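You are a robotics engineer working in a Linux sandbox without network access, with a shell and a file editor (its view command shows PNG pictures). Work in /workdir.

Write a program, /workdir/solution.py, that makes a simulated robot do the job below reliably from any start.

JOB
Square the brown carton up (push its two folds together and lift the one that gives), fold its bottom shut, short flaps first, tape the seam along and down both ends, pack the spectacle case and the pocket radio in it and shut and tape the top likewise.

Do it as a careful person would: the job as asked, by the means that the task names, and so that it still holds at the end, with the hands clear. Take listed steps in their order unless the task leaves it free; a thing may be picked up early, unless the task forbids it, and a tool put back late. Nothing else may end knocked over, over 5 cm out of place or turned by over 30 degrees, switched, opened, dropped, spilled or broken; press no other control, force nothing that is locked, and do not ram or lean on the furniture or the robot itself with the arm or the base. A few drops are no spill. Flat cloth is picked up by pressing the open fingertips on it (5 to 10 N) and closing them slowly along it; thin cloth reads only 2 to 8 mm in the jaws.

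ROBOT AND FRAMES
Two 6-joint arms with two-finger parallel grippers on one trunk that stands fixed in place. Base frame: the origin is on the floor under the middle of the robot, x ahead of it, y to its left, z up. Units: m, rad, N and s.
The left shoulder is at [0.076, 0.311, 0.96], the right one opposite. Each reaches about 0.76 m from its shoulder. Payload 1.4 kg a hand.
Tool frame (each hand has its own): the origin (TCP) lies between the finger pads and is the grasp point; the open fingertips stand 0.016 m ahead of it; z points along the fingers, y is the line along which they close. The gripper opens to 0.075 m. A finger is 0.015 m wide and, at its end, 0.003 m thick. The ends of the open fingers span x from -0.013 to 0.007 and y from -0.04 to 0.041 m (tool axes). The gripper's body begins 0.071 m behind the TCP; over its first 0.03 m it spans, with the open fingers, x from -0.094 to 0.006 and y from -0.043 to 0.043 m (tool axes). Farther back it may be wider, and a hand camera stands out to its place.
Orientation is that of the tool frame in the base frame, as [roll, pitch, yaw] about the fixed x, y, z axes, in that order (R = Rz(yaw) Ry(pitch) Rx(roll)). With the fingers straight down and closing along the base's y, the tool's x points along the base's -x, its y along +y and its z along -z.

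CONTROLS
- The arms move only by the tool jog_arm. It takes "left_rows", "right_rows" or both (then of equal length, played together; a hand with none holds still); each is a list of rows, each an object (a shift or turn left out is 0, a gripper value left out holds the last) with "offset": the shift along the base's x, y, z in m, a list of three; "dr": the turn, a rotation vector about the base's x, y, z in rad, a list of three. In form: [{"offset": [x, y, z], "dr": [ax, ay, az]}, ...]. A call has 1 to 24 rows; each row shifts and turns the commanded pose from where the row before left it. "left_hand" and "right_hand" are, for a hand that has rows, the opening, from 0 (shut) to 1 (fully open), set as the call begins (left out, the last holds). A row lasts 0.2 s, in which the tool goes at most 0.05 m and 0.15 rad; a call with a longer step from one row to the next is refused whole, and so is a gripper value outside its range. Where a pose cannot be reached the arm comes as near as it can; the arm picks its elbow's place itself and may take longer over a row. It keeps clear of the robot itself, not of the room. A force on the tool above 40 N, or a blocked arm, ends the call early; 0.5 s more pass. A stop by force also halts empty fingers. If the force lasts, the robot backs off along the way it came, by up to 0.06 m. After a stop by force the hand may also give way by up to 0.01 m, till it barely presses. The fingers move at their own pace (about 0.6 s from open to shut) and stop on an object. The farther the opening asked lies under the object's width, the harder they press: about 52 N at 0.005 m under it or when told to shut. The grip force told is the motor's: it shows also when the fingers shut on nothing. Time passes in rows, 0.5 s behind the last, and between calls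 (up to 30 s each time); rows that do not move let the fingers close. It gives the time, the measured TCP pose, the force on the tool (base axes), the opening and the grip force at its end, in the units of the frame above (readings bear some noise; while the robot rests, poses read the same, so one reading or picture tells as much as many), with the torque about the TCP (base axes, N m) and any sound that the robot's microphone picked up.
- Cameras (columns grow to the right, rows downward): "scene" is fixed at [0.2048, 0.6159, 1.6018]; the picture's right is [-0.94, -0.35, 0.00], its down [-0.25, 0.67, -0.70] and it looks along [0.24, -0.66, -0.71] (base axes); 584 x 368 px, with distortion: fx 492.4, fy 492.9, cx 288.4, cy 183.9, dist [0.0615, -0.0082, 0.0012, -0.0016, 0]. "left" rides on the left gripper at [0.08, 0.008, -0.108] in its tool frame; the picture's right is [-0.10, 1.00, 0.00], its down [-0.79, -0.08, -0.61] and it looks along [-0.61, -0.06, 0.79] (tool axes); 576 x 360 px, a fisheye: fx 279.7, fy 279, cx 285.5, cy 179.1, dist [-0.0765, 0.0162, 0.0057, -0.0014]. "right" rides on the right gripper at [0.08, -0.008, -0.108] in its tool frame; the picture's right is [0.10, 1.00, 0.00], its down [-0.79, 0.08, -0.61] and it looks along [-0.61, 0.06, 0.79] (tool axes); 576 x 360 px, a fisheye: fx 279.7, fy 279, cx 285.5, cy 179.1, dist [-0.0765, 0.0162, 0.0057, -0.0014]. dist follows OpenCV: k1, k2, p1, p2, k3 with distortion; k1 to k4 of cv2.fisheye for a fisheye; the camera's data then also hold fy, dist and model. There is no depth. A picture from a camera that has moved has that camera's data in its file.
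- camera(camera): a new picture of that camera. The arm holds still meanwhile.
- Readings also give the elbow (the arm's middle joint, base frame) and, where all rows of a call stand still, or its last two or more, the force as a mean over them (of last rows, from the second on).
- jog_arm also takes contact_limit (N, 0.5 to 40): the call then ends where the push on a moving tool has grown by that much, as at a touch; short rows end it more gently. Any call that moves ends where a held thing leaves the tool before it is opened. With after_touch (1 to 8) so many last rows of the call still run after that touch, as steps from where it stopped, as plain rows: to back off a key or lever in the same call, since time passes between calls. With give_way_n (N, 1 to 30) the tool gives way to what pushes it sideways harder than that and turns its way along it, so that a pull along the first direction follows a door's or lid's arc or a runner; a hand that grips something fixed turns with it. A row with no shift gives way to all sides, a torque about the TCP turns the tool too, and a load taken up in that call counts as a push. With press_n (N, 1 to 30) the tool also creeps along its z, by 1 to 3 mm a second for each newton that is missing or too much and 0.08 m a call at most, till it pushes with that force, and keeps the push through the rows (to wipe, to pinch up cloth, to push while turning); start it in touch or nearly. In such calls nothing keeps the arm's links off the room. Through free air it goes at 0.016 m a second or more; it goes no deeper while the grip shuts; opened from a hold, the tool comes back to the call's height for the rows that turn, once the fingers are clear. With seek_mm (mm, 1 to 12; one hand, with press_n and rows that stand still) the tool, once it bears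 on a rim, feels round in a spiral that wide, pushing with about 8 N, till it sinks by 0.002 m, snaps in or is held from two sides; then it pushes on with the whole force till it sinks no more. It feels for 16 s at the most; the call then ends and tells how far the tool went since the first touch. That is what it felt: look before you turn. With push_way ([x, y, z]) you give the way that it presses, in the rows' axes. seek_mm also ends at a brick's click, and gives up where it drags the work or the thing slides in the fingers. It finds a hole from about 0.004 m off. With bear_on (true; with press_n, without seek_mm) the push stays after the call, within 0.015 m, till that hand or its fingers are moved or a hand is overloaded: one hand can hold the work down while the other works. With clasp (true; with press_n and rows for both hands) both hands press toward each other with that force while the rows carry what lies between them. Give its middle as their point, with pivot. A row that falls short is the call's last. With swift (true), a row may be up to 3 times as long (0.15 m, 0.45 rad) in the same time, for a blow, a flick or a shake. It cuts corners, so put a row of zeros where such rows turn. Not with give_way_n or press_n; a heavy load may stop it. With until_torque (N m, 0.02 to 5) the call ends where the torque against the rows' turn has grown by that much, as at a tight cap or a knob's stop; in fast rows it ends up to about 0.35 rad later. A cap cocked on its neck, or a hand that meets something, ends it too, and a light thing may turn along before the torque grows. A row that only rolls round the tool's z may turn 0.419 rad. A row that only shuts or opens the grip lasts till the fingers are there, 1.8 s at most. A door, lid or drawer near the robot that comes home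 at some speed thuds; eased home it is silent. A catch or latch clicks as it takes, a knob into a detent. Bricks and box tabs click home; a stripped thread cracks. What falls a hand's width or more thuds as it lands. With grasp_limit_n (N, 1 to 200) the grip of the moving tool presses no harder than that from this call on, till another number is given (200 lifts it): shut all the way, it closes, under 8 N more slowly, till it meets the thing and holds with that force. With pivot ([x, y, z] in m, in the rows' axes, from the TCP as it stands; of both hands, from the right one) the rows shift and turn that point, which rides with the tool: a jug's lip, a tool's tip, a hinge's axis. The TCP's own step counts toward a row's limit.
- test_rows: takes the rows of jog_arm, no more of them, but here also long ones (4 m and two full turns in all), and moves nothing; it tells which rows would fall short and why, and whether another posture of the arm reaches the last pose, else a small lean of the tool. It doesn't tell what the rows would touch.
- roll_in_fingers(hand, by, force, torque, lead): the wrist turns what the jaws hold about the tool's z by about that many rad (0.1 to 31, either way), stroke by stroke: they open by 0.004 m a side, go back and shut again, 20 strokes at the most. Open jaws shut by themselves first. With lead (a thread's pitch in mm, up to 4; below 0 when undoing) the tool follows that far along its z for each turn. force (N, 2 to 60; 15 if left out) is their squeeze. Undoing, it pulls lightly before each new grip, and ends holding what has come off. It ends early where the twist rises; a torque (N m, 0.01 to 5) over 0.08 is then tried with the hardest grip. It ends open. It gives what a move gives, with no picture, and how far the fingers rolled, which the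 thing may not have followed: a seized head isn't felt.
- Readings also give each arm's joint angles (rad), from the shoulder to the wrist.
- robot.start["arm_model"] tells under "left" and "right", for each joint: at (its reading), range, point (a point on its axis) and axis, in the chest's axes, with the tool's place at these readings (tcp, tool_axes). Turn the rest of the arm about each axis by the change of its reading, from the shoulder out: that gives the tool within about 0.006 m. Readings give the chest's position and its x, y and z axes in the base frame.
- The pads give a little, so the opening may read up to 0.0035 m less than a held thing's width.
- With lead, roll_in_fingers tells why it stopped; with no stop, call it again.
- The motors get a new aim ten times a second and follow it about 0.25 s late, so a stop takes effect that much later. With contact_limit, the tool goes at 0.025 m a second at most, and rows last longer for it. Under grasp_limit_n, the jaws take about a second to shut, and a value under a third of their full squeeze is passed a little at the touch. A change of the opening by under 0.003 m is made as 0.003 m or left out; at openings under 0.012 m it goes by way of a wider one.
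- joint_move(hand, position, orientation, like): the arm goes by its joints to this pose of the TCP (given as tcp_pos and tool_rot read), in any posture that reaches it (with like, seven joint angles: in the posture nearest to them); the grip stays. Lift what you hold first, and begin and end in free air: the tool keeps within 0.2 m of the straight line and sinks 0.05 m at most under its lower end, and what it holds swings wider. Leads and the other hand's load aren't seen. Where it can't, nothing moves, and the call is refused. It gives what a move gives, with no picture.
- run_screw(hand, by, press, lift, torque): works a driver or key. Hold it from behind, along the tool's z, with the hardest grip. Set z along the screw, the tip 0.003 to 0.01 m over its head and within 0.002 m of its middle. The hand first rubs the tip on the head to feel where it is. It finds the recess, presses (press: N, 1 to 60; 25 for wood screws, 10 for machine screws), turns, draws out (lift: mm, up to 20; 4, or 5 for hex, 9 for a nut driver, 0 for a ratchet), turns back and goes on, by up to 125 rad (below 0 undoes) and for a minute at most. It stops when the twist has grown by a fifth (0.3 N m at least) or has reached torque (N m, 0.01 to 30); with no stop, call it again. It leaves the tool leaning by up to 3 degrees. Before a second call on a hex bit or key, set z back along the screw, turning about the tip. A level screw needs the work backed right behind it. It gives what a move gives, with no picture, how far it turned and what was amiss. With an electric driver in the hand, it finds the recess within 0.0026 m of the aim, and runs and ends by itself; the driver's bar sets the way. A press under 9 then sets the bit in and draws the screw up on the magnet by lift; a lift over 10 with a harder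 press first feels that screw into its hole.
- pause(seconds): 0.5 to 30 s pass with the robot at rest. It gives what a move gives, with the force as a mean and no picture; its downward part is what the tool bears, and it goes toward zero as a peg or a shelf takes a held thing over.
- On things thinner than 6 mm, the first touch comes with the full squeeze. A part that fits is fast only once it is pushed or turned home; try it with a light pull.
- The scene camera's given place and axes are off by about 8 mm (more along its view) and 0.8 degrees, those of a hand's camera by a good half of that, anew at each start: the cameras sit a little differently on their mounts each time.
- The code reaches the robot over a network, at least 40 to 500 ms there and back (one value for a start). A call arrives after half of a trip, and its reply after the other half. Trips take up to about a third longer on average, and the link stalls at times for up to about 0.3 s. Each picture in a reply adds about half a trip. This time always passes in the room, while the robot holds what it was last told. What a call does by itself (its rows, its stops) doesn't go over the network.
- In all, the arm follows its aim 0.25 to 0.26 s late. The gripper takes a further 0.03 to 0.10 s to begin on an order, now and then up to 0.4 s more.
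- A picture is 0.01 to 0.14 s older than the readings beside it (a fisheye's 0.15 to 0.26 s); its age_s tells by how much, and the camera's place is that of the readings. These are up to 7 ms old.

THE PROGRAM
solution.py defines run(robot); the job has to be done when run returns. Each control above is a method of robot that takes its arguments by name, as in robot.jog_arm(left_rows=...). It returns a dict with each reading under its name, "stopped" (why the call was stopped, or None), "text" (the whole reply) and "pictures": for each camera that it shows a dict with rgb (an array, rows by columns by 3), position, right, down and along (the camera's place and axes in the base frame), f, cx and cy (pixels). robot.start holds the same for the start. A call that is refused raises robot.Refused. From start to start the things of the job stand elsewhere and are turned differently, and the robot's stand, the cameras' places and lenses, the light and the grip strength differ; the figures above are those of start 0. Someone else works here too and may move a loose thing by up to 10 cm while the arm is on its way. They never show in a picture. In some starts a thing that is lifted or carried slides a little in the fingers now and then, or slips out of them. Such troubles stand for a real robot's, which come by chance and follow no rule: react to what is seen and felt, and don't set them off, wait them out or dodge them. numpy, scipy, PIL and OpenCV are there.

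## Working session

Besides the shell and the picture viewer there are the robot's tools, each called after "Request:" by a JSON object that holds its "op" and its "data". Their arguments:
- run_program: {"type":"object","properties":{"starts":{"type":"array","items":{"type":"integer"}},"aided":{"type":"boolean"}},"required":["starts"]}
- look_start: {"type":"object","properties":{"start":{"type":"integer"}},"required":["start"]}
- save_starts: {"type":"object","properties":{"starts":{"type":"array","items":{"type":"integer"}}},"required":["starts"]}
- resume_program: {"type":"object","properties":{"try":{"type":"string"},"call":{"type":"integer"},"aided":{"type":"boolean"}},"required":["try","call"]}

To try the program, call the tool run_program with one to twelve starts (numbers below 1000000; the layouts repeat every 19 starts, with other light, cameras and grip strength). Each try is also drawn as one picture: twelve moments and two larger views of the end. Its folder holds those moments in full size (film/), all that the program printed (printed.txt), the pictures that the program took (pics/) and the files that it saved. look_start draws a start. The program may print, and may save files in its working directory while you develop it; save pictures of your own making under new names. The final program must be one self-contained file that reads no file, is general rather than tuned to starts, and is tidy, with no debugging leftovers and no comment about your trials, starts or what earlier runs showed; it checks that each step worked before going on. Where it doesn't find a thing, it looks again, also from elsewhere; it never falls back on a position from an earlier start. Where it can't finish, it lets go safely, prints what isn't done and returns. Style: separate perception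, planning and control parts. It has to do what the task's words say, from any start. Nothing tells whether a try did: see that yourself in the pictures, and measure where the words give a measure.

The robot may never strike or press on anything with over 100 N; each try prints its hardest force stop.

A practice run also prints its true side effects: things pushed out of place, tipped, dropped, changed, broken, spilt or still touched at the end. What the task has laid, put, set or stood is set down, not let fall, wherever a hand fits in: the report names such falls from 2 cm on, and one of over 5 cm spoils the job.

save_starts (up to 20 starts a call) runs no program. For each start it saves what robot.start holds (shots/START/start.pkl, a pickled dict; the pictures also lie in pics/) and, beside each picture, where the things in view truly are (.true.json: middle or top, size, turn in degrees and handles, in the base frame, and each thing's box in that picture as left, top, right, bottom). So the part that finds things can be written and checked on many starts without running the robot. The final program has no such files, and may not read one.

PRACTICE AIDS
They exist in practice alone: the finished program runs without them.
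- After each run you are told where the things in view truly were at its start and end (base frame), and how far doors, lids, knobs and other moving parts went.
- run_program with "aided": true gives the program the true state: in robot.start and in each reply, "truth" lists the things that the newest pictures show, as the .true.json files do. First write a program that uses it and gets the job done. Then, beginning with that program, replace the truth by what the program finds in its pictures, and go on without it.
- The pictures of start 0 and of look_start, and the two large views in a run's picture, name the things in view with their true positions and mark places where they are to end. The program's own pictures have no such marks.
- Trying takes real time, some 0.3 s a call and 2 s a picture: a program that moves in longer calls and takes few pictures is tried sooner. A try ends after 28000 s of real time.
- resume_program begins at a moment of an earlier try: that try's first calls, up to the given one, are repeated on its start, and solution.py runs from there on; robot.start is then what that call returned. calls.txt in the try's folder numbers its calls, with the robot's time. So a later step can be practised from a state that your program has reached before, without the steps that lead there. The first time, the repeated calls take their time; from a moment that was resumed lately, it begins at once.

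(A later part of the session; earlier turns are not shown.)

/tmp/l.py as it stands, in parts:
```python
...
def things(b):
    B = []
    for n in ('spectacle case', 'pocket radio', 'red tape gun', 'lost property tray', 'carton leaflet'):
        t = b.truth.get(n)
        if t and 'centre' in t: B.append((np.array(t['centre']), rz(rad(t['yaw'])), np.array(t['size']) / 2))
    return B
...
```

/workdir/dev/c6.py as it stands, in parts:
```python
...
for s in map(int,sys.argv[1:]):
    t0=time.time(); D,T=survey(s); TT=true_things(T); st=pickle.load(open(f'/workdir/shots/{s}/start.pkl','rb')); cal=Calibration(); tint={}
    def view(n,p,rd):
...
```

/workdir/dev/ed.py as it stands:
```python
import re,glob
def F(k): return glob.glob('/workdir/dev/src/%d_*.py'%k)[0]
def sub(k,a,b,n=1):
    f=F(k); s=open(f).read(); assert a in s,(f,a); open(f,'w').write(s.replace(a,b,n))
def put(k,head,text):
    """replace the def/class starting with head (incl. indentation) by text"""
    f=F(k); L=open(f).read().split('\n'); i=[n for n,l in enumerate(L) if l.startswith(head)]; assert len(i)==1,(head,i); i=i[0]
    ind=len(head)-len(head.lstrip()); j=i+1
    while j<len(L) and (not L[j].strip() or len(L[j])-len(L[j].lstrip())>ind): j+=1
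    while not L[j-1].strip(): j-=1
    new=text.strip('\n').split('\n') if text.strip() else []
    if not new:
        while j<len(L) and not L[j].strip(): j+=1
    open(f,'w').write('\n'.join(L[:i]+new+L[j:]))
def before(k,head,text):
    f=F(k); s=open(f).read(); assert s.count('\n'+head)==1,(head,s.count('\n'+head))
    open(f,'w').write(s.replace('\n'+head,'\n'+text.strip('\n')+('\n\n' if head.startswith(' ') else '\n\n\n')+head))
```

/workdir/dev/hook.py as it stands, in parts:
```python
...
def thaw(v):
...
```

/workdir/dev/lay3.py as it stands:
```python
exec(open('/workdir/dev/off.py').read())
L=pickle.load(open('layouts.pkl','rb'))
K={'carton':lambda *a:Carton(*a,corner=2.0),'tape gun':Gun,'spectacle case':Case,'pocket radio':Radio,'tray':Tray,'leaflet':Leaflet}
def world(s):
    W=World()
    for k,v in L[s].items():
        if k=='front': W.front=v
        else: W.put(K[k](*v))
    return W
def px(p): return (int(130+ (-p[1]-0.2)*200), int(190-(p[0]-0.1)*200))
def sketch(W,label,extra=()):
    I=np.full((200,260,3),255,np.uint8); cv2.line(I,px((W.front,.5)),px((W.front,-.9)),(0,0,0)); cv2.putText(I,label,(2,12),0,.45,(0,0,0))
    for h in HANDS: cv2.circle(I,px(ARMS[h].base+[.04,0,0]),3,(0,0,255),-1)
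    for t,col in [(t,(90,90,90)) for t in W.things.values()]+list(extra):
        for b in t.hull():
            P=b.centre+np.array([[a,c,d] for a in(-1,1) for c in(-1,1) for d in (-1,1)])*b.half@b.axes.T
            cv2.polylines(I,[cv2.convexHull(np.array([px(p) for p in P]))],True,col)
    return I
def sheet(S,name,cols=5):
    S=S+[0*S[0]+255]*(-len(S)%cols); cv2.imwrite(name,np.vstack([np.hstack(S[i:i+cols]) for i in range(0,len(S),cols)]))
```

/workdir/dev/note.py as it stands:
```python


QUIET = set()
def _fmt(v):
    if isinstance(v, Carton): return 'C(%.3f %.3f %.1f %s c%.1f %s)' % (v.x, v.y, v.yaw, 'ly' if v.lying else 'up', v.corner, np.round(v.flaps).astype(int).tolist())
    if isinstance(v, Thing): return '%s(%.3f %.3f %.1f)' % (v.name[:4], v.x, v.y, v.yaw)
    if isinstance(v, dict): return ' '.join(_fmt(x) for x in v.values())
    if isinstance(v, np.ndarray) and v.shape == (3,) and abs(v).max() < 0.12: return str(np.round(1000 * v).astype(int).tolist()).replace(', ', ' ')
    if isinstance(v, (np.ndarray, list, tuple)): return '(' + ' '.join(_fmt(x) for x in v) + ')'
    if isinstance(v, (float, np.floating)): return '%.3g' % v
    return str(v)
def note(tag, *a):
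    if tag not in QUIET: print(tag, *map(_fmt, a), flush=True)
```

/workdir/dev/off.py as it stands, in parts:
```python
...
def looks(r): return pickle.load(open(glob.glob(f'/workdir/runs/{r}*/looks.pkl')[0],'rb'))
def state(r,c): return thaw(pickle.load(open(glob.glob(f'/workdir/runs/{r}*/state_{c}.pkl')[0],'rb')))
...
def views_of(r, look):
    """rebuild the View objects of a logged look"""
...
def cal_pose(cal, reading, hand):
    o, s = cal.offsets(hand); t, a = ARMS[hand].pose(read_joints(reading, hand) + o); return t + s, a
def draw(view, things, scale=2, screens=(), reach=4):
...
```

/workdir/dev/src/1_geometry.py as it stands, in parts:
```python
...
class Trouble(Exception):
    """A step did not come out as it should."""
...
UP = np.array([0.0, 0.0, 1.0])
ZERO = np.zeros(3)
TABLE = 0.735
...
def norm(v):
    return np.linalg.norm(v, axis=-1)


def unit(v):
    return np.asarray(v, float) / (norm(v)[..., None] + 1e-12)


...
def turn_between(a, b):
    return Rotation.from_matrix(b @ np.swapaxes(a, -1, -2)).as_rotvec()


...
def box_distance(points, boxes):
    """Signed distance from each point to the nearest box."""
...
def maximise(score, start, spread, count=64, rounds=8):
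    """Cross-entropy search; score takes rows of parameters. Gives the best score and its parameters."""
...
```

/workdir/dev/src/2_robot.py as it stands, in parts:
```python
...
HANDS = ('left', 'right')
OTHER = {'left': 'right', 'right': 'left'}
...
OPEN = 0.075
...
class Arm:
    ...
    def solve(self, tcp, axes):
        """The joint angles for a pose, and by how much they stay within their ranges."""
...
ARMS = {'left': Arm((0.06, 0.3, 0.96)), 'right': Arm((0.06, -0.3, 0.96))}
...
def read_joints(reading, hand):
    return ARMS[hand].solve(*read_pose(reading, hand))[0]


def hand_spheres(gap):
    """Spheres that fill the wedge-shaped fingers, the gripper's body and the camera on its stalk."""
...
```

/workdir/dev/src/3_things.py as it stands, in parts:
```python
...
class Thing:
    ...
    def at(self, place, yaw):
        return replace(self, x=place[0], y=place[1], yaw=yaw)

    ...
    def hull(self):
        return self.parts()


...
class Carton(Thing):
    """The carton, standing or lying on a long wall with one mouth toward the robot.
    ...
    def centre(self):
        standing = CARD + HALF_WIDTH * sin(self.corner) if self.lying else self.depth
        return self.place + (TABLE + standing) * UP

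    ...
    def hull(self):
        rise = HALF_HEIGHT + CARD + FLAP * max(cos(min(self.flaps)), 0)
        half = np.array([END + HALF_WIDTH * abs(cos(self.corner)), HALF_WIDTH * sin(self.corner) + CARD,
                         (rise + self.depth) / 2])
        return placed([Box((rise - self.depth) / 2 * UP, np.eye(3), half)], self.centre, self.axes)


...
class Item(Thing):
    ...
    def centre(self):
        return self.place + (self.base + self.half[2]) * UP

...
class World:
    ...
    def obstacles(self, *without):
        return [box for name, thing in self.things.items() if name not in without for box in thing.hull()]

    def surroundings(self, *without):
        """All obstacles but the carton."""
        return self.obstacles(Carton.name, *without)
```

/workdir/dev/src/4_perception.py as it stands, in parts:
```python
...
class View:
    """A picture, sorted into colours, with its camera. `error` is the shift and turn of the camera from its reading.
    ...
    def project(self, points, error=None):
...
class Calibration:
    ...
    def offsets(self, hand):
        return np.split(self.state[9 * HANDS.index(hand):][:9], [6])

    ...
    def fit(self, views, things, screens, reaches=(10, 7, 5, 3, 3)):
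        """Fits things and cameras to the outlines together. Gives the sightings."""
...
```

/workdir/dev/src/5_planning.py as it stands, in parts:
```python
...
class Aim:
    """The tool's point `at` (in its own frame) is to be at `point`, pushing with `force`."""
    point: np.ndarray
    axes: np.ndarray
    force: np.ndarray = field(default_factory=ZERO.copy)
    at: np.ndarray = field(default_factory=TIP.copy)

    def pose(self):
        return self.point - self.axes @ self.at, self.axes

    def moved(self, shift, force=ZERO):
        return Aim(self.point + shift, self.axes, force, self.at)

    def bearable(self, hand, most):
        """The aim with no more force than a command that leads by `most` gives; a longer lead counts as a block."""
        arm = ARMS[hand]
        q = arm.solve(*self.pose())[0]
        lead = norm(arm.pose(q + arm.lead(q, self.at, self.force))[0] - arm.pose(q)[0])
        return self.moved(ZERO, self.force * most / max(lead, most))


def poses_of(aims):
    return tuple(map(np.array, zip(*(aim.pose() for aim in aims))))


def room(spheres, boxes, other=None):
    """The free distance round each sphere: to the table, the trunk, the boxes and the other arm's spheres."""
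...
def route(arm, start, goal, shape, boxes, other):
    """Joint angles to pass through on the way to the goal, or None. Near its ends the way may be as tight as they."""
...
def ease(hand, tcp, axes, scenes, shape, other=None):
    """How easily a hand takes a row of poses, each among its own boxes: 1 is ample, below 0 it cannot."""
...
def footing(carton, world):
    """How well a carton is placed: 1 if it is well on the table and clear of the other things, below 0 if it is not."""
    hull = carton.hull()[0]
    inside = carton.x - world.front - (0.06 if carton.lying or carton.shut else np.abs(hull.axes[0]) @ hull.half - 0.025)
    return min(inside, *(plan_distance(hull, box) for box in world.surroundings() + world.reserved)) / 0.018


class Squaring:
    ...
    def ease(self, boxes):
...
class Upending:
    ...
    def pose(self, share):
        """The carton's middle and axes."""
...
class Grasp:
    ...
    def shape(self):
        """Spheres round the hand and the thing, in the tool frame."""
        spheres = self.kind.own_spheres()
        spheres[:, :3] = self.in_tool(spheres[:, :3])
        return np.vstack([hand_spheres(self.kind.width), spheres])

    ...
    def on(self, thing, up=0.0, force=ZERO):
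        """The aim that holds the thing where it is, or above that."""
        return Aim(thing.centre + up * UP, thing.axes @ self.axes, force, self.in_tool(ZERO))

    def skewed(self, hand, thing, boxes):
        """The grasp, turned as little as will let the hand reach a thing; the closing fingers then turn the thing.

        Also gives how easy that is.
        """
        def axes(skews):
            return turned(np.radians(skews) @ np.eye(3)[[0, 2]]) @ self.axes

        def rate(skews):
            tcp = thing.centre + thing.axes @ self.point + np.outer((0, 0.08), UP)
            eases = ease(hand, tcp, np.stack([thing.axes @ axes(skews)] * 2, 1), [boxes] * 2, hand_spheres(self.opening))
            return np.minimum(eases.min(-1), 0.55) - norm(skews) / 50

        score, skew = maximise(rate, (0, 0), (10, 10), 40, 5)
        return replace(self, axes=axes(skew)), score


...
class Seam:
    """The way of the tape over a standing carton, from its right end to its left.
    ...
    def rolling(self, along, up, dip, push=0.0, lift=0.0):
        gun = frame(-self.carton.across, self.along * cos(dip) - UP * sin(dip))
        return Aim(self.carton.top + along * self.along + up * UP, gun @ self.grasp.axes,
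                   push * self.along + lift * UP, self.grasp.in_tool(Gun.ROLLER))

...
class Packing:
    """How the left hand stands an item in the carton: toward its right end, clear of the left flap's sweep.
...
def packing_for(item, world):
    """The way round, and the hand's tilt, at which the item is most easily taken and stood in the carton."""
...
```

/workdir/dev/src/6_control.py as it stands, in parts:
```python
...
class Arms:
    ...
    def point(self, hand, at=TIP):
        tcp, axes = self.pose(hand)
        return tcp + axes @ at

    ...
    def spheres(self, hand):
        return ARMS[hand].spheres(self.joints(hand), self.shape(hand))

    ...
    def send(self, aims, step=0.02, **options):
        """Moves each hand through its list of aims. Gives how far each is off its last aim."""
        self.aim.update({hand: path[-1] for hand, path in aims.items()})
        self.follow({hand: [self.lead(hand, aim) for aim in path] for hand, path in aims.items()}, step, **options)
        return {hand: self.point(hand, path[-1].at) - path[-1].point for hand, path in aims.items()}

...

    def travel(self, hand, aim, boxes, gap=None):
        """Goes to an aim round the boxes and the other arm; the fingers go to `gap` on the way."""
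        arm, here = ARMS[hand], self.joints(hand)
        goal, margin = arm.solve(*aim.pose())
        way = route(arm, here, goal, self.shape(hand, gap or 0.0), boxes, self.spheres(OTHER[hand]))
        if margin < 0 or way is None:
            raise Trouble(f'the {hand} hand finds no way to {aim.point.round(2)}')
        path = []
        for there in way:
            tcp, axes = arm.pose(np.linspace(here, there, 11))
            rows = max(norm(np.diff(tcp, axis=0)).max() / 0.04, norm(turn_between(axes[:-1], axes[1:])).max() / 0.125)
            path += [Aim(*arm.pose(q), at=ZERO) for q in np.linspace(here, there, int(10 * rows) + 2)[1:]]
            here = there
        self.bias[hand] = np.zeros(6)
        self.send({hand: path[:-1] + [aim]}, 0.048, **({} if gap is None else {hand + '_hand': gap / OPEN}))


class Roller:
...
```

```bash
cd /workdir; cat > /tmp/t.py <<'E'
exec(open('/workdir/dev/off.py').read())
np.set_printoptions(precision=2,suppress=True,linewidth=150)
for r,cs in (('075_start17',(379,409,420,432,456,464)),('075_start15',(448,462,467,478)),('075_start10',(612,))):
    for l in looks(r):
        if l['call'] in cs:
            rd=l['views'][0]['reading']; cal=thaw(l['cal']); h='left' if '10' not in r else 'right'
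            q=read_joints(rd,h); o,s=cal.offsets(h); print(r[-2:],l['call'],q,'off',o,s*1000,'m %.2f %.2f'%(ARMS[h].solve(*ARMS[h].pose(q))[1],ARMS[h].solve(*cal_pose(cal,rd,h))[1]),rd[h+'_tcp_pos'])
S=state('075_start10',544); W=S['job']['world']
print(W.carton)
sm=Seam(W.carton)
for st in [(-.125,-.045,36),(-.125,-.045,56),(-.15,-.04,56),(-.16,0,56),(-.16,.05,56),(-.16,.05,36),(-.15,-.04,36)]:
    print(st,*ARMS['right'].solve(*sm.rolling(*st).pose()))
E
python /tmp/t.py; python -c "
import pickle;s=pickle.load(open('shots/0/start.pkl','rb'));print([j['range'] for j in s['arm_model']['left']['joints']] if 'joints' in s['arm_model']['left'] else s['arm_model']['left'])"
```

```text
17 379 [-0.42  0.89 -0.43  0.51  0.44 -0.63] off [ 0.01  0.02 -0.01  0.03 -0.03  0.1 ] [1.85 1.22 1.34] m 0.52 0.49 [0.6033, 0.1068, 0.8577]
17 409 [-0.27  0.61 -0.01  0.3   0.3  -0.45] off [ 0.01  0.02 -0.01  0.03 -0.03  0.1 ] [2.02 1.2  1.25] m 1.08 1.04 [0.5748, 0.1884, 0.8782]
17 420 [-0.25  0.59  0.02  0.28  0.27 -0.42] off [ 0.01  0.02 -0.01  0.03 -0.03  0.1 ] [2.02 1.2  1.25] m 1.13 1.09 [0.5715, 0.1964, 0.8773]
17 432 [-0.25  0.6   0.04  0.27  0.28 -0.41] off [ 0.01  0.02 -0.01  0.03 -0.03  0.1 ] [2.02 1.2  1.25] m 1.16 1.13 [0.568, 0.1989, 0.8686]
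17 456 [-0.24  0.59  0.01  0.29  0.26 -0.4 ] off [ 0.01  0.02 -0.01  0.03 -0.03  0.1 ] [2.03 1.23 1.37] m 1.12 1.09 [0.572, 0.2004, 0.877]
17 464 [-0.25  0.6   0.02  0.28  0.27 -0.4 ] off [ 0.01  0.02 -0.01  0.03 -0.03  0.1 ] [2.03 1.23 1.37] m 1.14 1.10 [0.5704, 0.2, 0.8715]
15 448 [-0.58  1.   -0.75  0.63  0.67 -0.99] off [-0.    0.01 -0.02  0.02 -0.    0.02] [-1.81 -0.34 -1.11] m 0.22 0.22 [0.619, 0.0225, 0.9074]
15 462 [-0.82  0.42 -0.02  0.31 -0.09 -0.13] off [-0.    0.01 -0.02  0.02 -0.    0.02] [-1.77 -0.39 -1.1 ] m 1.07 1.05 [0.4054, -0.1027, 0.9723]
15 467 [-0.83  0.66 -0.39  0.44 -0.12 -0.1 ] off [-0.    0.01 -0.02  0.01 -0.    0.02] [-1.68 -0.17 -1.57] m 0.56 0.56 [0.4375, -0.1494, 0.9727]
15 478 [-0.84  0.82 -0.59  0.48 -0.1  -0.11] off [ 0.    0.01 -0.01  0.01  0.    0.02] [-1.53 -0.19 -1.67] m 0.35 0.35 [0.4577, -0.1738, 0.9564]
10 612 [ 1.11  0.09  0.55 -0.45 -0.59 -0.52] off [ 0.02  0.   -0.01 -0.05 -0.01 -0.  ] [-8.74  0.12  3.17] m 0.91 0.88 [0.3659, 0.0678, 1.0515]
Carton(x=np.float64(0.49952686764271237), y=np.float64(-0.1213793106711673), yaw=np.float64(-51.810691211335495), lying=False, corner=np.float64(90.38993668172851), flaps=(np.float64(92.88999127025271), np.float64(89.37785483237018), np.float64(49.940115056683375), np.float64(50.6695132501816)), shut=True)
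(-0.125, -0.045, 36) [ 1.22  0.5   0.69 -0.99 -0.75 -0.82] 0.5455643210676935
(-0.125, -0.045, 56) [ 1.03  0.21  0.77 -0.76 -0.49 -0.5 ] 0.709869234282468
(-0.15, -0.04, 56) [ 1.1   0.23  0.72 -0.71 -0.56 -0.48] 0.7602853593363443
(-0.16, 0, 56) [ 1.13  0.14  0.63 -0.53 -0.58 -0.47] 0.8540440252332364
(-0.16, 0.05, 56) [ 1.13  0.06  0.5  -0.32 -0.58 -0.47] 0.9166491105444177
(-0.16, 0.05, 36) [ 1.3   0.3   0.48 -0.57 -0.82 -0.8 ] 0.6776073332402429
(-0.15, -0.04, 36) [ 1.28  0.52  0.62 -0.93 -0.8  -0.81] 0.607718289418596
{'at': [-0.61313, 0.08378, 0.0, 1.81933, 1.22801, 1.58598, -0.61174], 'range': [[-2.58309, 3.01942], [-1.53589, 2.05949], [0.0, 0.0], [0.03491, 3.05433], [-1.53589, 1.53589], [0.03491, 3.10669], [-2.05949, 2.05949]], 'point': [[0.06, 0.3, -0.0409], [0.0764, 0.3115, 0.0], [0.0764, 0.3115, 0.0], [0.0944, 0.3242, 0.2631], [0.2998, 0.4687, 0.2399], [0.3328, 0.4919, 0.1663], [0.3005, 0.4698, 0.1306]], 'axis': [[0.0, 0.0, -1.0], [-0.5754, 0.8179, 0.0], [0.0, 0.0, 0.0], [-0.5754, 0.8179, 0.0], [-0.5754, 0.8179, 0.0], [0.8178, 0.5754, 0.0106], [0.0001, -0.0185, 0.9998]], 'slides': [False, False, False, False, False, False, False], 'tcp': [0.2565, 0.4722, -0.0004], 'tool_axes': [[-1.0, -0.0015, 0.0], [-0.0015, 0.9998, 0.0185], [-0.0001, 0.0185, -0.9998]]}
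```

```bash
cd /workdir; sed -n '/standing it on its/,/packing the spec/p' runs/075_start14/detail.txt | cut -c1-170 | grep -v '^attitude' | head -24; for s in 10 14 15 17; do grep -h "^upend 0 \|^crease 0 \|^crease 62" runs/075_start$s/detail.txt | cut -c1-70 | tr '\n' ';'; echo; done
```

```text
STEP standing it on its bottom
#344 t=544 standing it on its bottom
packing place 0.944 (0.413 -0.0946 -55)
upending 0.977 (33.7 -0.295 12.1)
  #351 look ok 0.71/4.6 0.71/4.6 C(0.445 -0.120 -79.7 ly c90.0 [0, 0, 0, 0]) ERR 1 -4 z0.825 y-3.2 t171 c=89 b:96/-/90/91 t:1/-0/6/5
upend 0 0
#356 TROUBLE ['stand_up', 'upend', 'feel_card']
  #363 look ok 0.98/4.6 C(0.491 -0.128 -72.3 ly c90.0 [0, 0, 0, 0]) ERR 2 -1 z0.813 y0.2 t180 c=89 b:95/95/90/90 t:-0/0/2/1
packing place 0.944 (0.413 -0.0946 -55)
upending 0.988 (32.4 0.394 11)
  #369 look ok 0.97/4.5 C(0.490 -0.127 -72.3 ly c90.0 [0, 0, 1, 0]) ERR 1 0 z0.813 y0.3 t180 c=89 b:95/95/90/90 t:-0/0/2/1
upend 0 0.0029
upend 0.16 0.0029 [0 -1 -8]
upend 0.28 0.0029 [0 1 -4]
upend 0.4 0.0029 [0 0 3]
upend 0.52 0.0029 [-1 1 7]
upend 0.64 0.0029 [0 0 -3]
upend 0.76 0.0029 [1 0 1]
upend 0.88 0.0029 [0 2 4]
upend 1 0.0029 [3 -2 1]
  #386 look ok 0.85/4.6,0.75/4.6,0.75/4.6 C(0.413 -0.093 -54.4 up c90.0 [-7, -2, -3, 1]) ERR 1 6 z0.782 y-0.3 t90 c=89 b:94/94/90/90 t:-0/0/-1/1
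STEP packing the spectacle case
upend 0 0.0028;crease 0 0.0026;crease 62 0.0028 [-1 0 0] 0.283 (0.3 1.1 1.9);crease 62 0.0028 [-1 0 0] 0.215 (1 -1.6 2.6);crease 0 0.0026;crease 62 0.0026 [-1 0 1] 0.358 (-3 1.6 2.7);crease 62 0.0026 [-1 0 1] 0.204 (-0.4 -0.2 1);upend 0 0.0028;crease 0 0.0026;crease 62 0.0026 [0 -1 -1] 0.22 (1.2 -3.8 3);crease 62 0.0026 [0 -1 -1] 0.135 (1.3 -3.3 1.9);crease 0 0.0026;crease 62 0.0028 [2 -1 0] 0.588 (0.1 -0.6 -0.4);crease 62 0.0028 [1 -2 -1] 0.589 (1.7 -1.1 -0.3);
upend 0 0.0029;crease 0 0.0027;crease 62 0.0027 [-1 -1 0] 0.524 (0.5 0.4 1.1);crease 62 0.0027 [-1 0 -1] 0.218 (0.8 0.1 3);crease 0 0.0027;crease 62 0.0027 [1 0 3] 0.208 (-0.2 -0.5 1.5);crease 62 0.0027 [0 0 2] 0.314 (0.3 0.4 1.8);upend 0 0;upend 0 0.0029;crease 0 0.0026;crease 62 0.0027 [0 1 -2] 0.663 (0.3 -1.7 2.1);crease 62 0.0027 [-1 0 -3] 0.541 (0.4 -0.9 1.8);crease 0 0.0027;crease 62 0.0029 [2 0 1] 0.455 (0 0.5 0.8);crease 62 0.0029 [1 0 -1] 0.258 (-0.3 0.7 -0.1);
upend 0 0.0029;crease 0 0.0029;crease 62 0.0029 [-2 0 -1] 0.61 (1.2 -1.4 2.2);crease 62 0.0029 [-2 0 -1] 0.203 (-0.5 0.3 2.2);crease 0 0.0029;crease 62 0.0029 [2 0 2] 0.262 (-0.3 0.8 1.1);crease 62 0.0029 [2 -1 2] 0.42 (-0.8 0.5 2.6);upend 0 0.0029;
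upend 0 0.003;crease 0 0.0027;crease 62 0.0027 [-1 -1 1] 0.223 (0.3 0.3 1.3);crease 62 0.0027 [-1 -1 -1] 0.494 (-1.1 -0.5 2.1);crease 0 0.0027;crease 62 0.0027 [1 0 1] 0.387 (-0.8 0 1.5);crease 62 0.0027 [1 0 1] 0.385 (-0.9 0.5 1.9);upend 0 0.0027;
```

```bash
cd /workdir; cat > /tmp/t.py <<'E'
exec(open('/workdir/dev/off.py').read())
r='075_start17'
l=[l for l in looks(r) if l['call']==409][0]
V,cal=views_of(r,l); W=thaw(l['world']); th=W.things['pocket radio']
s=cal.fit(V,[th],W.obstacles('pocket radio'),(20,14,9,6,4,3))[0]; print(s.agreement,s.doubt)
I=[draw(v,[s.thing],2,W.obstacles('pocket radio')) for v in V]
def crop(I,v):
    c=(v.project(s.thing.centre[None])[0]*2).astype(int); c=np.clip(c,[200,160],[I.shape[1]-200,I.shape[0]-160]); return I[c[1]-160:c[1]+160,c[0]-200:c[0]+200]
cv2.imwrite('/tmp/a.png',np.hstack([crop(i,v) for i,v in zip(I,V)]))
E
python /tmp/t.py
```

```text
0.37142857142857144 0.007779668611945569
```

View /tmp/a.png

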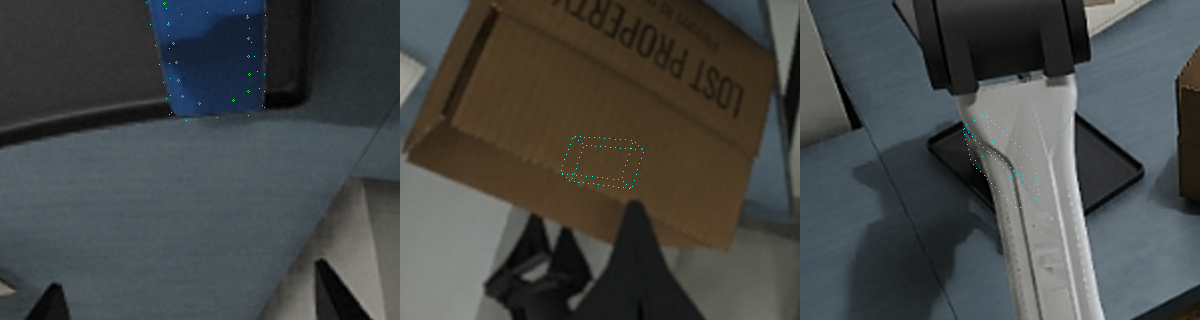

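```bash
cd /workdir; sed -n '/turning the carton/,/standing it on its/p' runs/075_start14/detail.txt | cut -c1-170 | tail -20; sed -n '/^def match_outline/,/^def search/p' dev/src/4_perception.py | head -150
```

```text
clasp 1 0.114 [-2 0 0] [2 1 4]
clasp 1 0.114 [1 1 -1] [2 1 2]
  #319 look ok 0.88/4.2,0.21/6.7 C(0.422 -0.123 -75.9 up c88.9 [90, 90, 89, 88]) ERR 6 -4 z0.856 y-0.1 t90 c=89 b:97/97/90/91 t:1/-0/0/1
attitude left 1.28 (-20.8 84.5 1.1)
attitude right 0.94 (-4.26 61.8 -15.8)
  #325 look ok 0.92/4.2 C(0.421 -0.124 -75.4 up c89.2 [90, 89, 91, 85]) ERR 5 -6 z0.856 y0.3 t90 c=89 b:97/97/90/91 t:1/-0/0/1
clasp 0 0.112 [0 -3 4] [3 0 6]
clasp 0 0.113 [2 -4 5] [5 -3 1]
clasp 0.06 0.112 [1 4 -6] [-5 2 -4]
clasp 0.125 0.112 [-12 3 -16] [-4 6 1]
clasp 0.25 0.113 [4 2 1] [-1 -1 -2]
clasp 0.375 0.113 [1 -1 7] [1 -1 0]
clasp 0.5 0.113 [0 0 3] [0 0 1]
clasp 0.625 0.113 [1 1 2] [-1 0 -2]
clasp 0.75 0.113 [-1 0 2] [1 0 1]
clasp 0.875 0.113 [2 0 -1] [0 0 1]
clasp 1 0.114 [1 2 1] [-2 0 9]
clasp 1 0.114 [1 1 1] [-1 1 8]
  #344 look ok 0.89/4.2,0.63/4.3 C(0.460 -0.116 -76.4 ly c90.0 [0, 0, 0, 0]) ERR 3 -3 z0.813 y0.2 t180 c=89 b:96/-/90/91 t:1/-0/-0/1
STEP standing it on its bottom
def match_outline(view, thing, marks, screens, reach):
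    """Seeks the thing's outline within `reach` pixels of where the model puts it; the boxes `screens` may hide it."""
    boxes, (numbers, places, edges) = core_of(thing), marks
    points = mark_points(boxes, numbers, places)
    ways = np.array([box.axes for box in boxes])[numbers, :, edges]
    aside = unit(np.cross(ways, points - view.place)) * norm(points - view.place)[:, None] / view.lens['f']
    aside *= np.where(view.hits(points + 0.3 * aside, boxes), -1, 1)[:, None]
    hit = view.hits(points + np.array([0.3, 2.5, 6, -2.0])[:, None, None] * aside, boxes)
    core, points = view.project(points), points + thing.rounding * unit(aside)
    pixels = view.project(points)
    chosen = np.flatnonzero(~hit[:3].any(0) & hit[3] & (view.shade('seen', pixels) > 0.5))
    chosen = chosen[~view.hits(points[chosen] + 3 * aside[chosen], screens, 0.98)]
    points, pixels, aside = points[chosen], pixels[chosen], aside[chosen]
    normals = unit(view.project(points + 0.001 * ways[chosen]) - pixels) @ np.array([[0, 1.0], [-1, 0]])
    normals *= np.sign(((view.project(points + aside) - pixels) * normals).sum(-1))[:, None]
    steps = np.arange(-reach - 3, reach + 4)
    profile = view.shade(thing.colour, pixels[:, None] + steps[:, None] * normals[:, None])
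    windows = np.lib.stride_tricks.sliding_window_view(profile, 7, axis=1)
    fall = windows @ np.array([1, 1, 1, 0, -1, -1, -1]) / 3
    best = np.argmax(fall - 0.25 * np.abs(steps[3:-3]) / reach, axis=1)
    window, fall = windows[np.arange(len(best)), best], fall[np.arange(len(best)), best]
    drops = np.maximum(-np.diff(window), 0) + 1e-6
    offset = best - reach + drops @ np.arange(-2.5, 3) / drops.sum(-1)
    found = pixels + offset[:, None] * normals
    beyond = found + 4 * normals
    clear = view.shade('clear', beyond) > 0.5
    good = (fall > 0.45) & clear
    return Match(chosen[good], normals[good], (found - pixels + core[chosen])[good], clear.sum())


def mount_shift(hand, views):
    """How far the hand's camera sits off its nominal place, in the tool frame, told by where it sees the open tips."""
    place, axes = camera_mount(hand)
    view, dark = views[0], np.min([view.colours['dark'] for view in views], 0)
    wedge = np.array([(0.002, 0.001, 0.016), (0.002, 0.003, 0.016), (-0.012, 0.004, 0.016), (0.004, 0.001, -0.01),
                      (-0.036, 0.001, -0.01), (-0.036, 0.01, -0.01), (0.004, 0.01, -0.01)])

    def pixels(points, shift=ZERO):
        return view.project(view.place + (points - place - shift) @ axes @ view.read_axes.T)

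    slopes, offsets = [np.eye(3) / 0.004], [ZERO]
    for side in (-1, 1):
        finger = (wedge + [0, OPEN / 2, 0]) * [1, side, 1]
        left, top = np.round(pixels(finger[0])).astype(int) - [16, 10]
        outline = cv2.convexHull(np.round((pixels(finger) - [left, top]) * 16).astype(np.int32))
        pattern = cv2.fillConvexPoly(np.zeros((36, 33), np.uint8), outline, 255, cv2.LINE_AA, 4).astype(np.float32)
        likeness = cv2.matchTemplate(dark[top - 24:top + 60, left - 26:left + 59], pattern, cv2.TM_CCOEFF_NORMED)
        _, best, _, found = cv2.minMaxLoc(likeness)
        if 0.8 < best < 0.995:
            slopes.append(np.array([pixels(finger[0], step) - pixels(finger[0]) for step in np.eye(3) / 1e3]).T * 1e3)
            offsets.append(np.subtract(found, [26, 24]))
    return np.linalg.lstsq(np.vstack(slopes), np.concatenate(offsets), rcond=None)[0]


def likeness(views, probes, poses):
    """For rows of x, y and yaw: how well the probes show their colours, from -0.5 to 1, summed over the views."""
    total = 0
    for points, colour in probes:
        world = points @ np.swapaxes(yawed(poses[:, 2]), 1, 2) + (poses * [1, 1, 0])[:, None]
        for view in views:
            pixels = view.project(world)
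            total = total + (1.5 * view.shade(colour, pixels) - 0.5 * view.shade('clear', pixels)).sum(-1)
    return total / sum(len(points) for points, _ in probes)


def search(views, thing, spread):
```

```bash
cd /workdir; cat > /tmp/t.py <<'E'
exec(open('/workdir/dev/off.py').read())
r='075_start14'
rows=[]
for c in (344,351):
    l=[l for l in looks(r) if l['call']==c][0]
    V,cal=views_of(r,l); rows.append(np.hstack([v.lens['rgb'][:360,:576,::-1] for v in V]))
    print([cal_pose(cal,V[0].raw['reading'],h)[0].round(3) for h in HANDS],[V[0].raw['reading'][h+'_force'] for h in HANDS])
cv2.imwrite('/tmp/a.png',cv2.resize(np.vstack(rows),None,fx=.8,fy=.8,interpolation=cv2.INTER_AREA))
E
python /tmp/t.py; sed -n 343,352p runs/075_start14/calls.txt
```

```text
[array([0.424, 0.042, 0.842]), array([ 0.498, -0.272,  0.837])] [[1.9, -0.3, 0.0], [0.8, -0.5, 0.6]]
[array([ 0.301, -0.124,  0.907]), array([ 0.314, -0.358,  0.973])] [[0.3, -0.7, 1.6], [0.5, -0.5, -0.5]]
343 544.4 s camera
344 544.6 s camera
345 549.5 s jog_arm
346 555.3 s jog_arm
347 560.2 s jog_arm
348 561.3 s pause
349 561.5 s camera
350 561.8 s camera
351 562.0 s camera
352 564.0 s jog_arm
```

View /tmp/a.png

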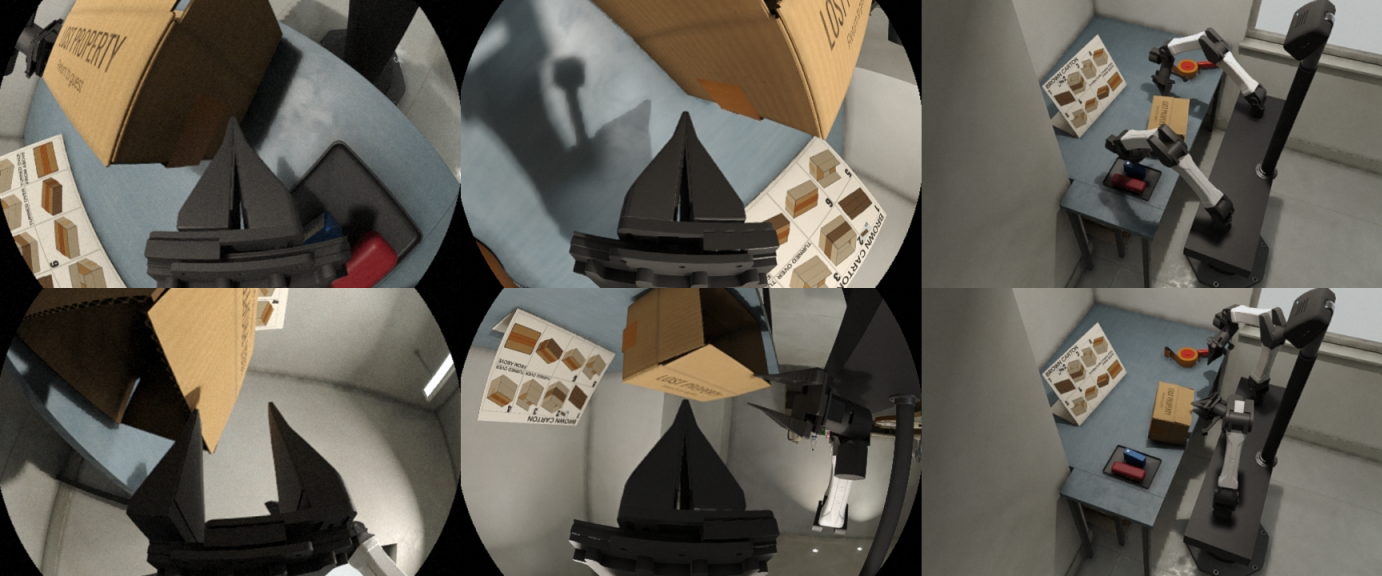

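```bash
cd /workdir/dev; cat > /tmp/e.py <<'E'
from ed import *
put(6,'    def travel','''
    def travel(self, hand, aim, boxes, gap=None):
        """Goes to an aim round the boxes and the other arm, slowly where they are near. The fingers go to `gap`."""
        arm, here, shape, other = ARMS[hand], self.joints(hand), self.shape(hand, gap or 0.0), self.spheres(OTHER[hand])
        goal, margin = arm.solve(*aim.pose())
        way = route(arm, here, goal, shape, boxes, other)
        if margin < 0 or way is None:
            raise Trouble(f'the {hand} hand finds no way to {aim.point.round(2)}')
        joints = np.vstack([np.linspace(first, last, 150) for first, last in zip([here, *way], way)])
        tcp, axes = arm.pose(joints)
        moves = np.maximum(norm(np.diff(tcp, axis=0)), 0.3 * norm(turn_between(axes[:-1], axes[1:])))
        free = room(arm.spheres(joints[1:], shape), boxes, other).min(-1)
        rows = np.cumsum(moves / np.clip(0.55 * free, 0.014, 0.037))
        path = [Aim(tcp[k], axes[k], at=ZERO) for k in np.searchsorted(rows, np.arange(1, rows[-1]))]
        self.bias[hand] = np.zeros(6)
        self.send({hand: path + [aim]}, 0.048, **({} if gap is None else {hand + '_hand': gap / OPEN}))
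''')
before(5,'    def skewed','''
    def before(self, thing, back=BACK):
        """The aim from which the open fingers go straight to the thing, and from which their camera sees it."""
        aim = self.on(thing)
        return aim.moved(-back * unit(aim.axes[:, 2] - 0.15 * UP))
''')
sub(5,'''    point: np.ndarray
    axes: np.ndarray

    @property
    def opening''','''    point: np.ndarray
    axes: np.ndarray

    BACK = 0.1

    @property
    def opening''')
sub(5,'''            tcp = thing.centre + thing.axes @ self.point + np.outer((0, 0.08), UP)
            eases = ease(hand, tcp, np.stack([thing.axes @ axes(skews)] * 2, 1), [boxes] * 2, hand_spheres(self.opening))
''','''            tcp = poses_of([self.before(thing), self.on(thing), self.on(thing, 0.06)])[0]
            eases = ease(hand, tcp, np.stack([thing.axes @ axes(skews)] * 3, 1), [boxes] * 3, hand_spheres(self.opening))
''')
E
PYTHONPATH=. python /tmp/e.py; cat > /tmp/t.py <<'E'
exec(open('/workdir/dev/lay3.py').read())
def note(*a): pass
S=[]
for s in range(19):
    W=world(s); c=Carton(0.42,-0.12,-55,lying=False,shut=True); W.put(c)
    T=[];sc=[]
    for n in ('spectacle case','pocket radio'):
        it=W.things[n]; p=packing_for(it,W); g,score=p.grasp.skewed('left',it,W.surroundings(n)); sc.append('%.2f'%score)
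        q=ARMS['left'].solve(*poses_of([g.before(it),g.on(it),g.on(it,.06)]))[0]; T.append(ARMS['left'].spheres(q,hand_spheres(g.opening)).reshape(-1,4))
    T=np.vstack(T); boxes=W.surroundings()
    def parts(x,y,yaw):
        there=c.at((x,y),yaw)
        return min(Packing(k).ease(Packing(k).way(there),boxes) for k in Packing.BERTHS), footing(there,W), (box_distance(T[:,:3],there.hull())-T[:,3]).min()/0.025
    rate=lambda x,y,yaw: min(*parts(x,y,yaw),1)-1.5*np.hypot(x-.44,y+.12)-0.005*abs(yaw+55)
    score,b=maximise(lambda p:np.array([rate(*r) for r in p]),[0.42,-0.14,-55],[0.04,0.05,12],48,7)
    print(s,sc,'%.2f'%score,b.round(3),np.round(parts(*b),2),'front %.2f'%W.front)
    W.put(c.at(b,b[2])); I=sketch(W,'%d %.2f'%(s,score))
    for p in T[::3]: cv2.circle(I,px(p),max(1,int(p[3]*200)),(0,150,0))
    S.append(I)
sheet(S,'/tmp/a.png')
E
python /tmp/t.py
```

```text
0 ['0.47', '0.51'] 0.94 [  0.414  -0.094 -54.85 ] [1.   3.01 4.2 ] front 0.30
1 ['0.47', '0.54'] -0.36 [  0.412  -0.154 -42.784] [-0.23 -0.2  -0.21] front 0.36
2 ['0.46', '0.55'] 0.91 [  0.422  -0.087 -48.624] [1.01 1.   1.01] front 0.34
3 ['0.48', '0.55'] -0.16 [  0.304  -0.202 -36.795] [0.17 0.24 1.31] front 0.24
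4 ['0.47', '0.55'] 0.63 [  0.414  -0.108 -38.921] [0.76 0.77 0.86] front 0.34
5 ['0.47', '0.55'] 0.93 [  0.431  -0.077 -55.063] [1.02 1.03 4.6 ] front 0.35
6 ['0.47', '0.55'] 0.92 [  0.392  -0.113 -54.67 ] [1.02 1.83 1.08] front 0.28
7 ['0.47', '0.55'] 0.95 [  0.414  -0.095 -55.021] [1.   3.2  2.02] front 0.30
8 ['0.47', '0.55'] 0.94 [  0.413  -0.095 -55.215] [1.   4.08 6.04] front 0.28
9 ['0.47', '0.55'] 0.94 [  0.414  -0.094 -55.05 ] [1.   3.58 2.02] front 0.25
10 ['0.50', '0.55'] 0.92 [  0.386  -0.117 -55.611] [1.02 1.2  1.09] front 0.26
11 ['0.48', '0.55'] 0.93 [  0.431  -0.077 -55.063] [1.02 1.03 3.45] front 0.35
12 ['0.46', '0.55'] -0.18 [  0.372  -0.17  -37.695] [0.06 0.88 0.03] front 0.30
13 ['0.48', '0.55'] 0.91 [  0.382  -0.12  -54.942] [1.03 1.89 1.06] front 0.25
14 ['0.49', '0.55'] 0.94 [  0.403  -0.103 -54.835] [1.02 2.19 1.18] front 0.30
15 ['0.49', '0.31'] -0.61 [  0.401  -0.172 -35.479] [-0.41 -0.41 -0.36] front 0.35
16 ['0.50', '0.26'] 0.94 [  0.416  -0.092 -54.927] [1.01 2.46 3.64] front 0.31
17 ['0.50', '0.55'] 0.91 [  0.383  -0.12  -54.801] [1.01 1.29 1.09] front 0.30
18 ['0.47', '0.55'] 0.94 [  0.409  -0.099 -54.958] [1.   3.14 1.78] front 0.29
```

View /tmp/a.png

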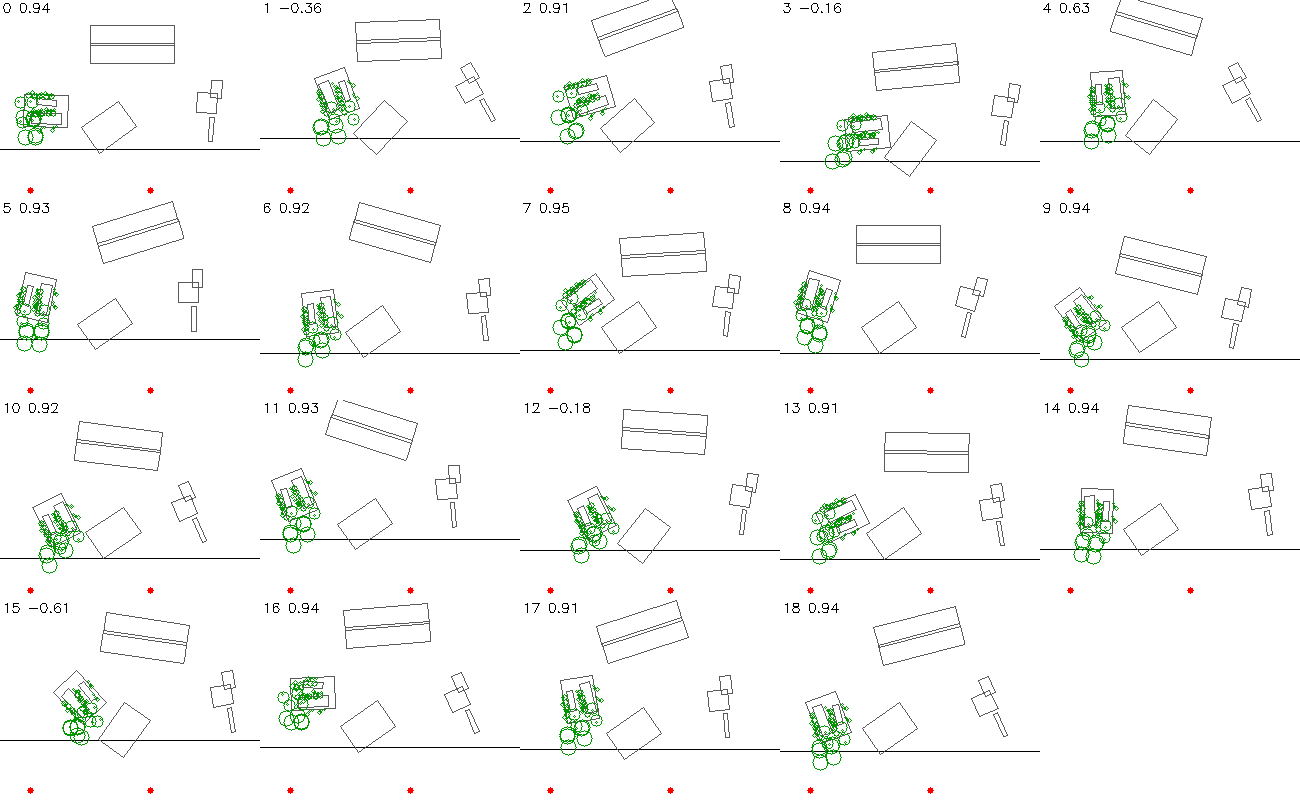

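```bash
cd /workdir; cat > /tmp/t.py <<'E'
exec(open('/workdir/dev/lay3.py').read())
S=[]
for s in (1,3,12,15,16,5,11,0):
    st=pickle.load(open(f'/workdir/shots/{s}/start.pkl','rb')); pic=st['pictures']['scene']
    v=View('scene',pic,None,np.array([[0,0,-5,.01]]),None)
    X,Y=np.meshgrid(np.linspace(1.0,0.15,255),np.linspace(0.6,-0.4,300),indexing='ij')
    P=v.project(np.stack([X,Y,0*X+TABLE],-1).reshape(-1,3)).reshape(255,300,2).astype(np.float32)
    I=cv2.remap(pic['rgb'][...,::-1],P[...,0],P[...,1],cv2.INTER_LINEAR)
    for y in (0.4,0.2,0): cv2.line(I,(int((0.6-y)*300),0),(int((0.6-y)*300),12),(0,255,255))
    cv2.putText(I,str(s),(200,20),0,.6,(0,255,255)); S.append(I)
sheet(S,'/tmp/a.png',4)
E
cd dev; python /tmp/t.py; sed -n '/^def front_edge/,/^def /p' src/4_perception.py; sed -n '/^class View/,/^def /p' src/4_perception.py
```

```text
def front_edge(views):
    """The x at which the table's colour begins."""
    xs = np.arange(0.12, 0.5, 0.004)
    points = lattice(xs, np.linspace(-0.5, 0.1, 40), TABLE).reshape(len(xs), -1, 3)
    cover = sum(view.shade('worktop', view.project(points)).mean(1) for view in views)
    return xs[4 + np.argmax(np.convolve(cover, [1, 1, 1, 1, 0, -1, -1, -1, -1], 'valid'))]


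def taped_spots(views, carton):
class View:
    """A picture, sorted into colours, with its camera. `error` is the shift and turn of the camera from its reading.

    `joints` are those read at the arm that carries the camera, `robot` is spheres round both arms.
    """

    def __init__(self, name, picture, joints, robot, tint):
        self.name, self.lens, self.joints = name, picture, joints
        self.read_place = np.array(picture['position'], float)
        self.read_axes = frame(np.array(picture['along'], float), np.array(picture['right'], float))
        self.error = np.zeros(6)
        red, green, blue = np.moveaxis(np.log(cv2.GaussianBlur(np.float32(picture['rgb']), (0, 0), 0.7) + 4), -1, 0)
        features = np.stack([red - blue, (red + blue) / 2 - green, green], -1)
        self.tint = self.table_tint(features) if tint is None else tint
        warmth, redness, light = np.moveaxis(features - self.tint, -1, 0)
        is_red, smooth = ramp(redness, 0.1, 0.35), cv2.GaussianBlur(warmth, (0, 0), 1.5)
        brown, blue = ramp(warmth, 0.3, 0.7) * (1 - is_red), ramp(warmth, -0.15, -0.55)
        table = ramp(np.abs(smooth), 0.15, 0.09) * ramp(light, -0.9, -0.6) * (1 - is_red)
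        grey = np.clip(1 - table - brown - blue - is_red, 0, 1)
        paper = ramp(smooth, 0.08, 0.16) * ramp(warmth, 0.65, 0.5) * ramp(light, -0.25, 0.05)
        self.colours = {'red': is_red, 'blue': blue, 'brown': brown, 'table': table, 'worktop': table + brown,
                        'warmth': np.float32(warmth), 'paper': paper,
                        'bright': np.maximum(ramp(warmth, 0.5, 1.0), is_red), 'dark': grey * ramp(light, -0.1, -0.4)}
        rows, columns = np.indices(red.shape)
        within = np.hypot(columns - picture['cx'], rows - picture['cy']) < (278 if name in HANDS else np.inf)
        self.colours['seen'] = cv2.erode(np.float32(within), np.ones((5, 5)), borderValue=0)
        self.colours['clear'] = self.colours['seen'] * (1 - self.shadow_of(robot) * np.float32(grey > 0.4))

    def shadow_of(self, spheres):
        """Where in the picture the spheres may be, given a wide margin."""
        mask = np.zeros(self.lens['rgb'].shape[:2], np.float32)
        rays, radii = spheres[:, :3] - self.read_place, 1.35 * spheres[:, 3] + 0.01
        ahead = (norm(rays) > radii + 0.04) & (unit(rays) @ self.read_axes[:, 2] > 0.35)
        sizes = 1.15 * self.lens['f'] * radii / norm(rays)
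        for (column, row), size in zip(self.project(spheres[ahead, :3]), sizes[ahead]):
            cv2.circle(mask, (int(column), int(row)), int(size), 1, -1)
        return mask

    def table_tint(self, features):
        """The features of the table top: of the cooler part of what is seen in front of the robot."""
        x, y = np.meshgrid(np.linspace(0.36, 0.7, 40), np.linspace(-0.7, 0.3, 90))
        seen = sample(features, self.project(np.stack([x, y, 0 * x + TABLE], -1))).reshape(-1, 3)
        seen = seen[(seen[:, 2] > np.log(50)) & (seen[:, 0] > -0.5)]
        return np.median(seen[seen[:, 0] < np.percentile(seen[:, 0], 8) + 0.08], 0)

    @property
    def place(self):
        return self.read_place + self.error[:3]

    def project(self, points, error=None):
        error = self.error if error is None else error
        ray = (points - self.read_place - error[:3]) @ (turned(error[3:]) @ self.read_axes)
        k, off = self.lens['dist'], norm(ray[..., :2]) + 1e-9
        if self.lens['model'] == 'fisheye':
            angle = np.arctan2(off, ray[..., 2])
            flat = ray[..., :2] * (angle * np.polyval([*k[3::-1], 1], angle ** 2) / off)[..., None]
        else:
            flat = ray[..., :2] / np.maximum(ray[..., 2:], 0.01)
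            square = (flat ** 2).sum(-1, keepdims=True)
            decentring = np.array([k[3], k[2]])
            flat = flat * (np.polyval([k[4], k[1], k[0], 1], square) + 2 * (flat @ decentring)[..., None])
            flat = flat + square * decentring
        return flat * [self.lens['f'], self.lens['fy']] + [self.lens['cx'], self.lens['cy']]

    def shade(self, colour, pixels):
        return sample(self.colours[colour], pixels)

    def hits(self, points, boxes, share=np.inf):
        """Whether the rays toward the points meet a box, within that share of the way to the points."""
        hit = np.zeros(points.shape[:-1], bool)
        for box in boxes:
            start, way = (self.place - box.centre) @ box.axes, (points - self.place) @ box.axes + 1e-12
            a, b = (box.half - start) / way, (-box.half - start) / way
            enter, leave = np.minimum(a, b).max(-1), np.maximum(a, b).min(-1)
            hit |= (enter < leave) & (leave > 0) & (enter < share)
        return hit


def sample(image, pixels):
```

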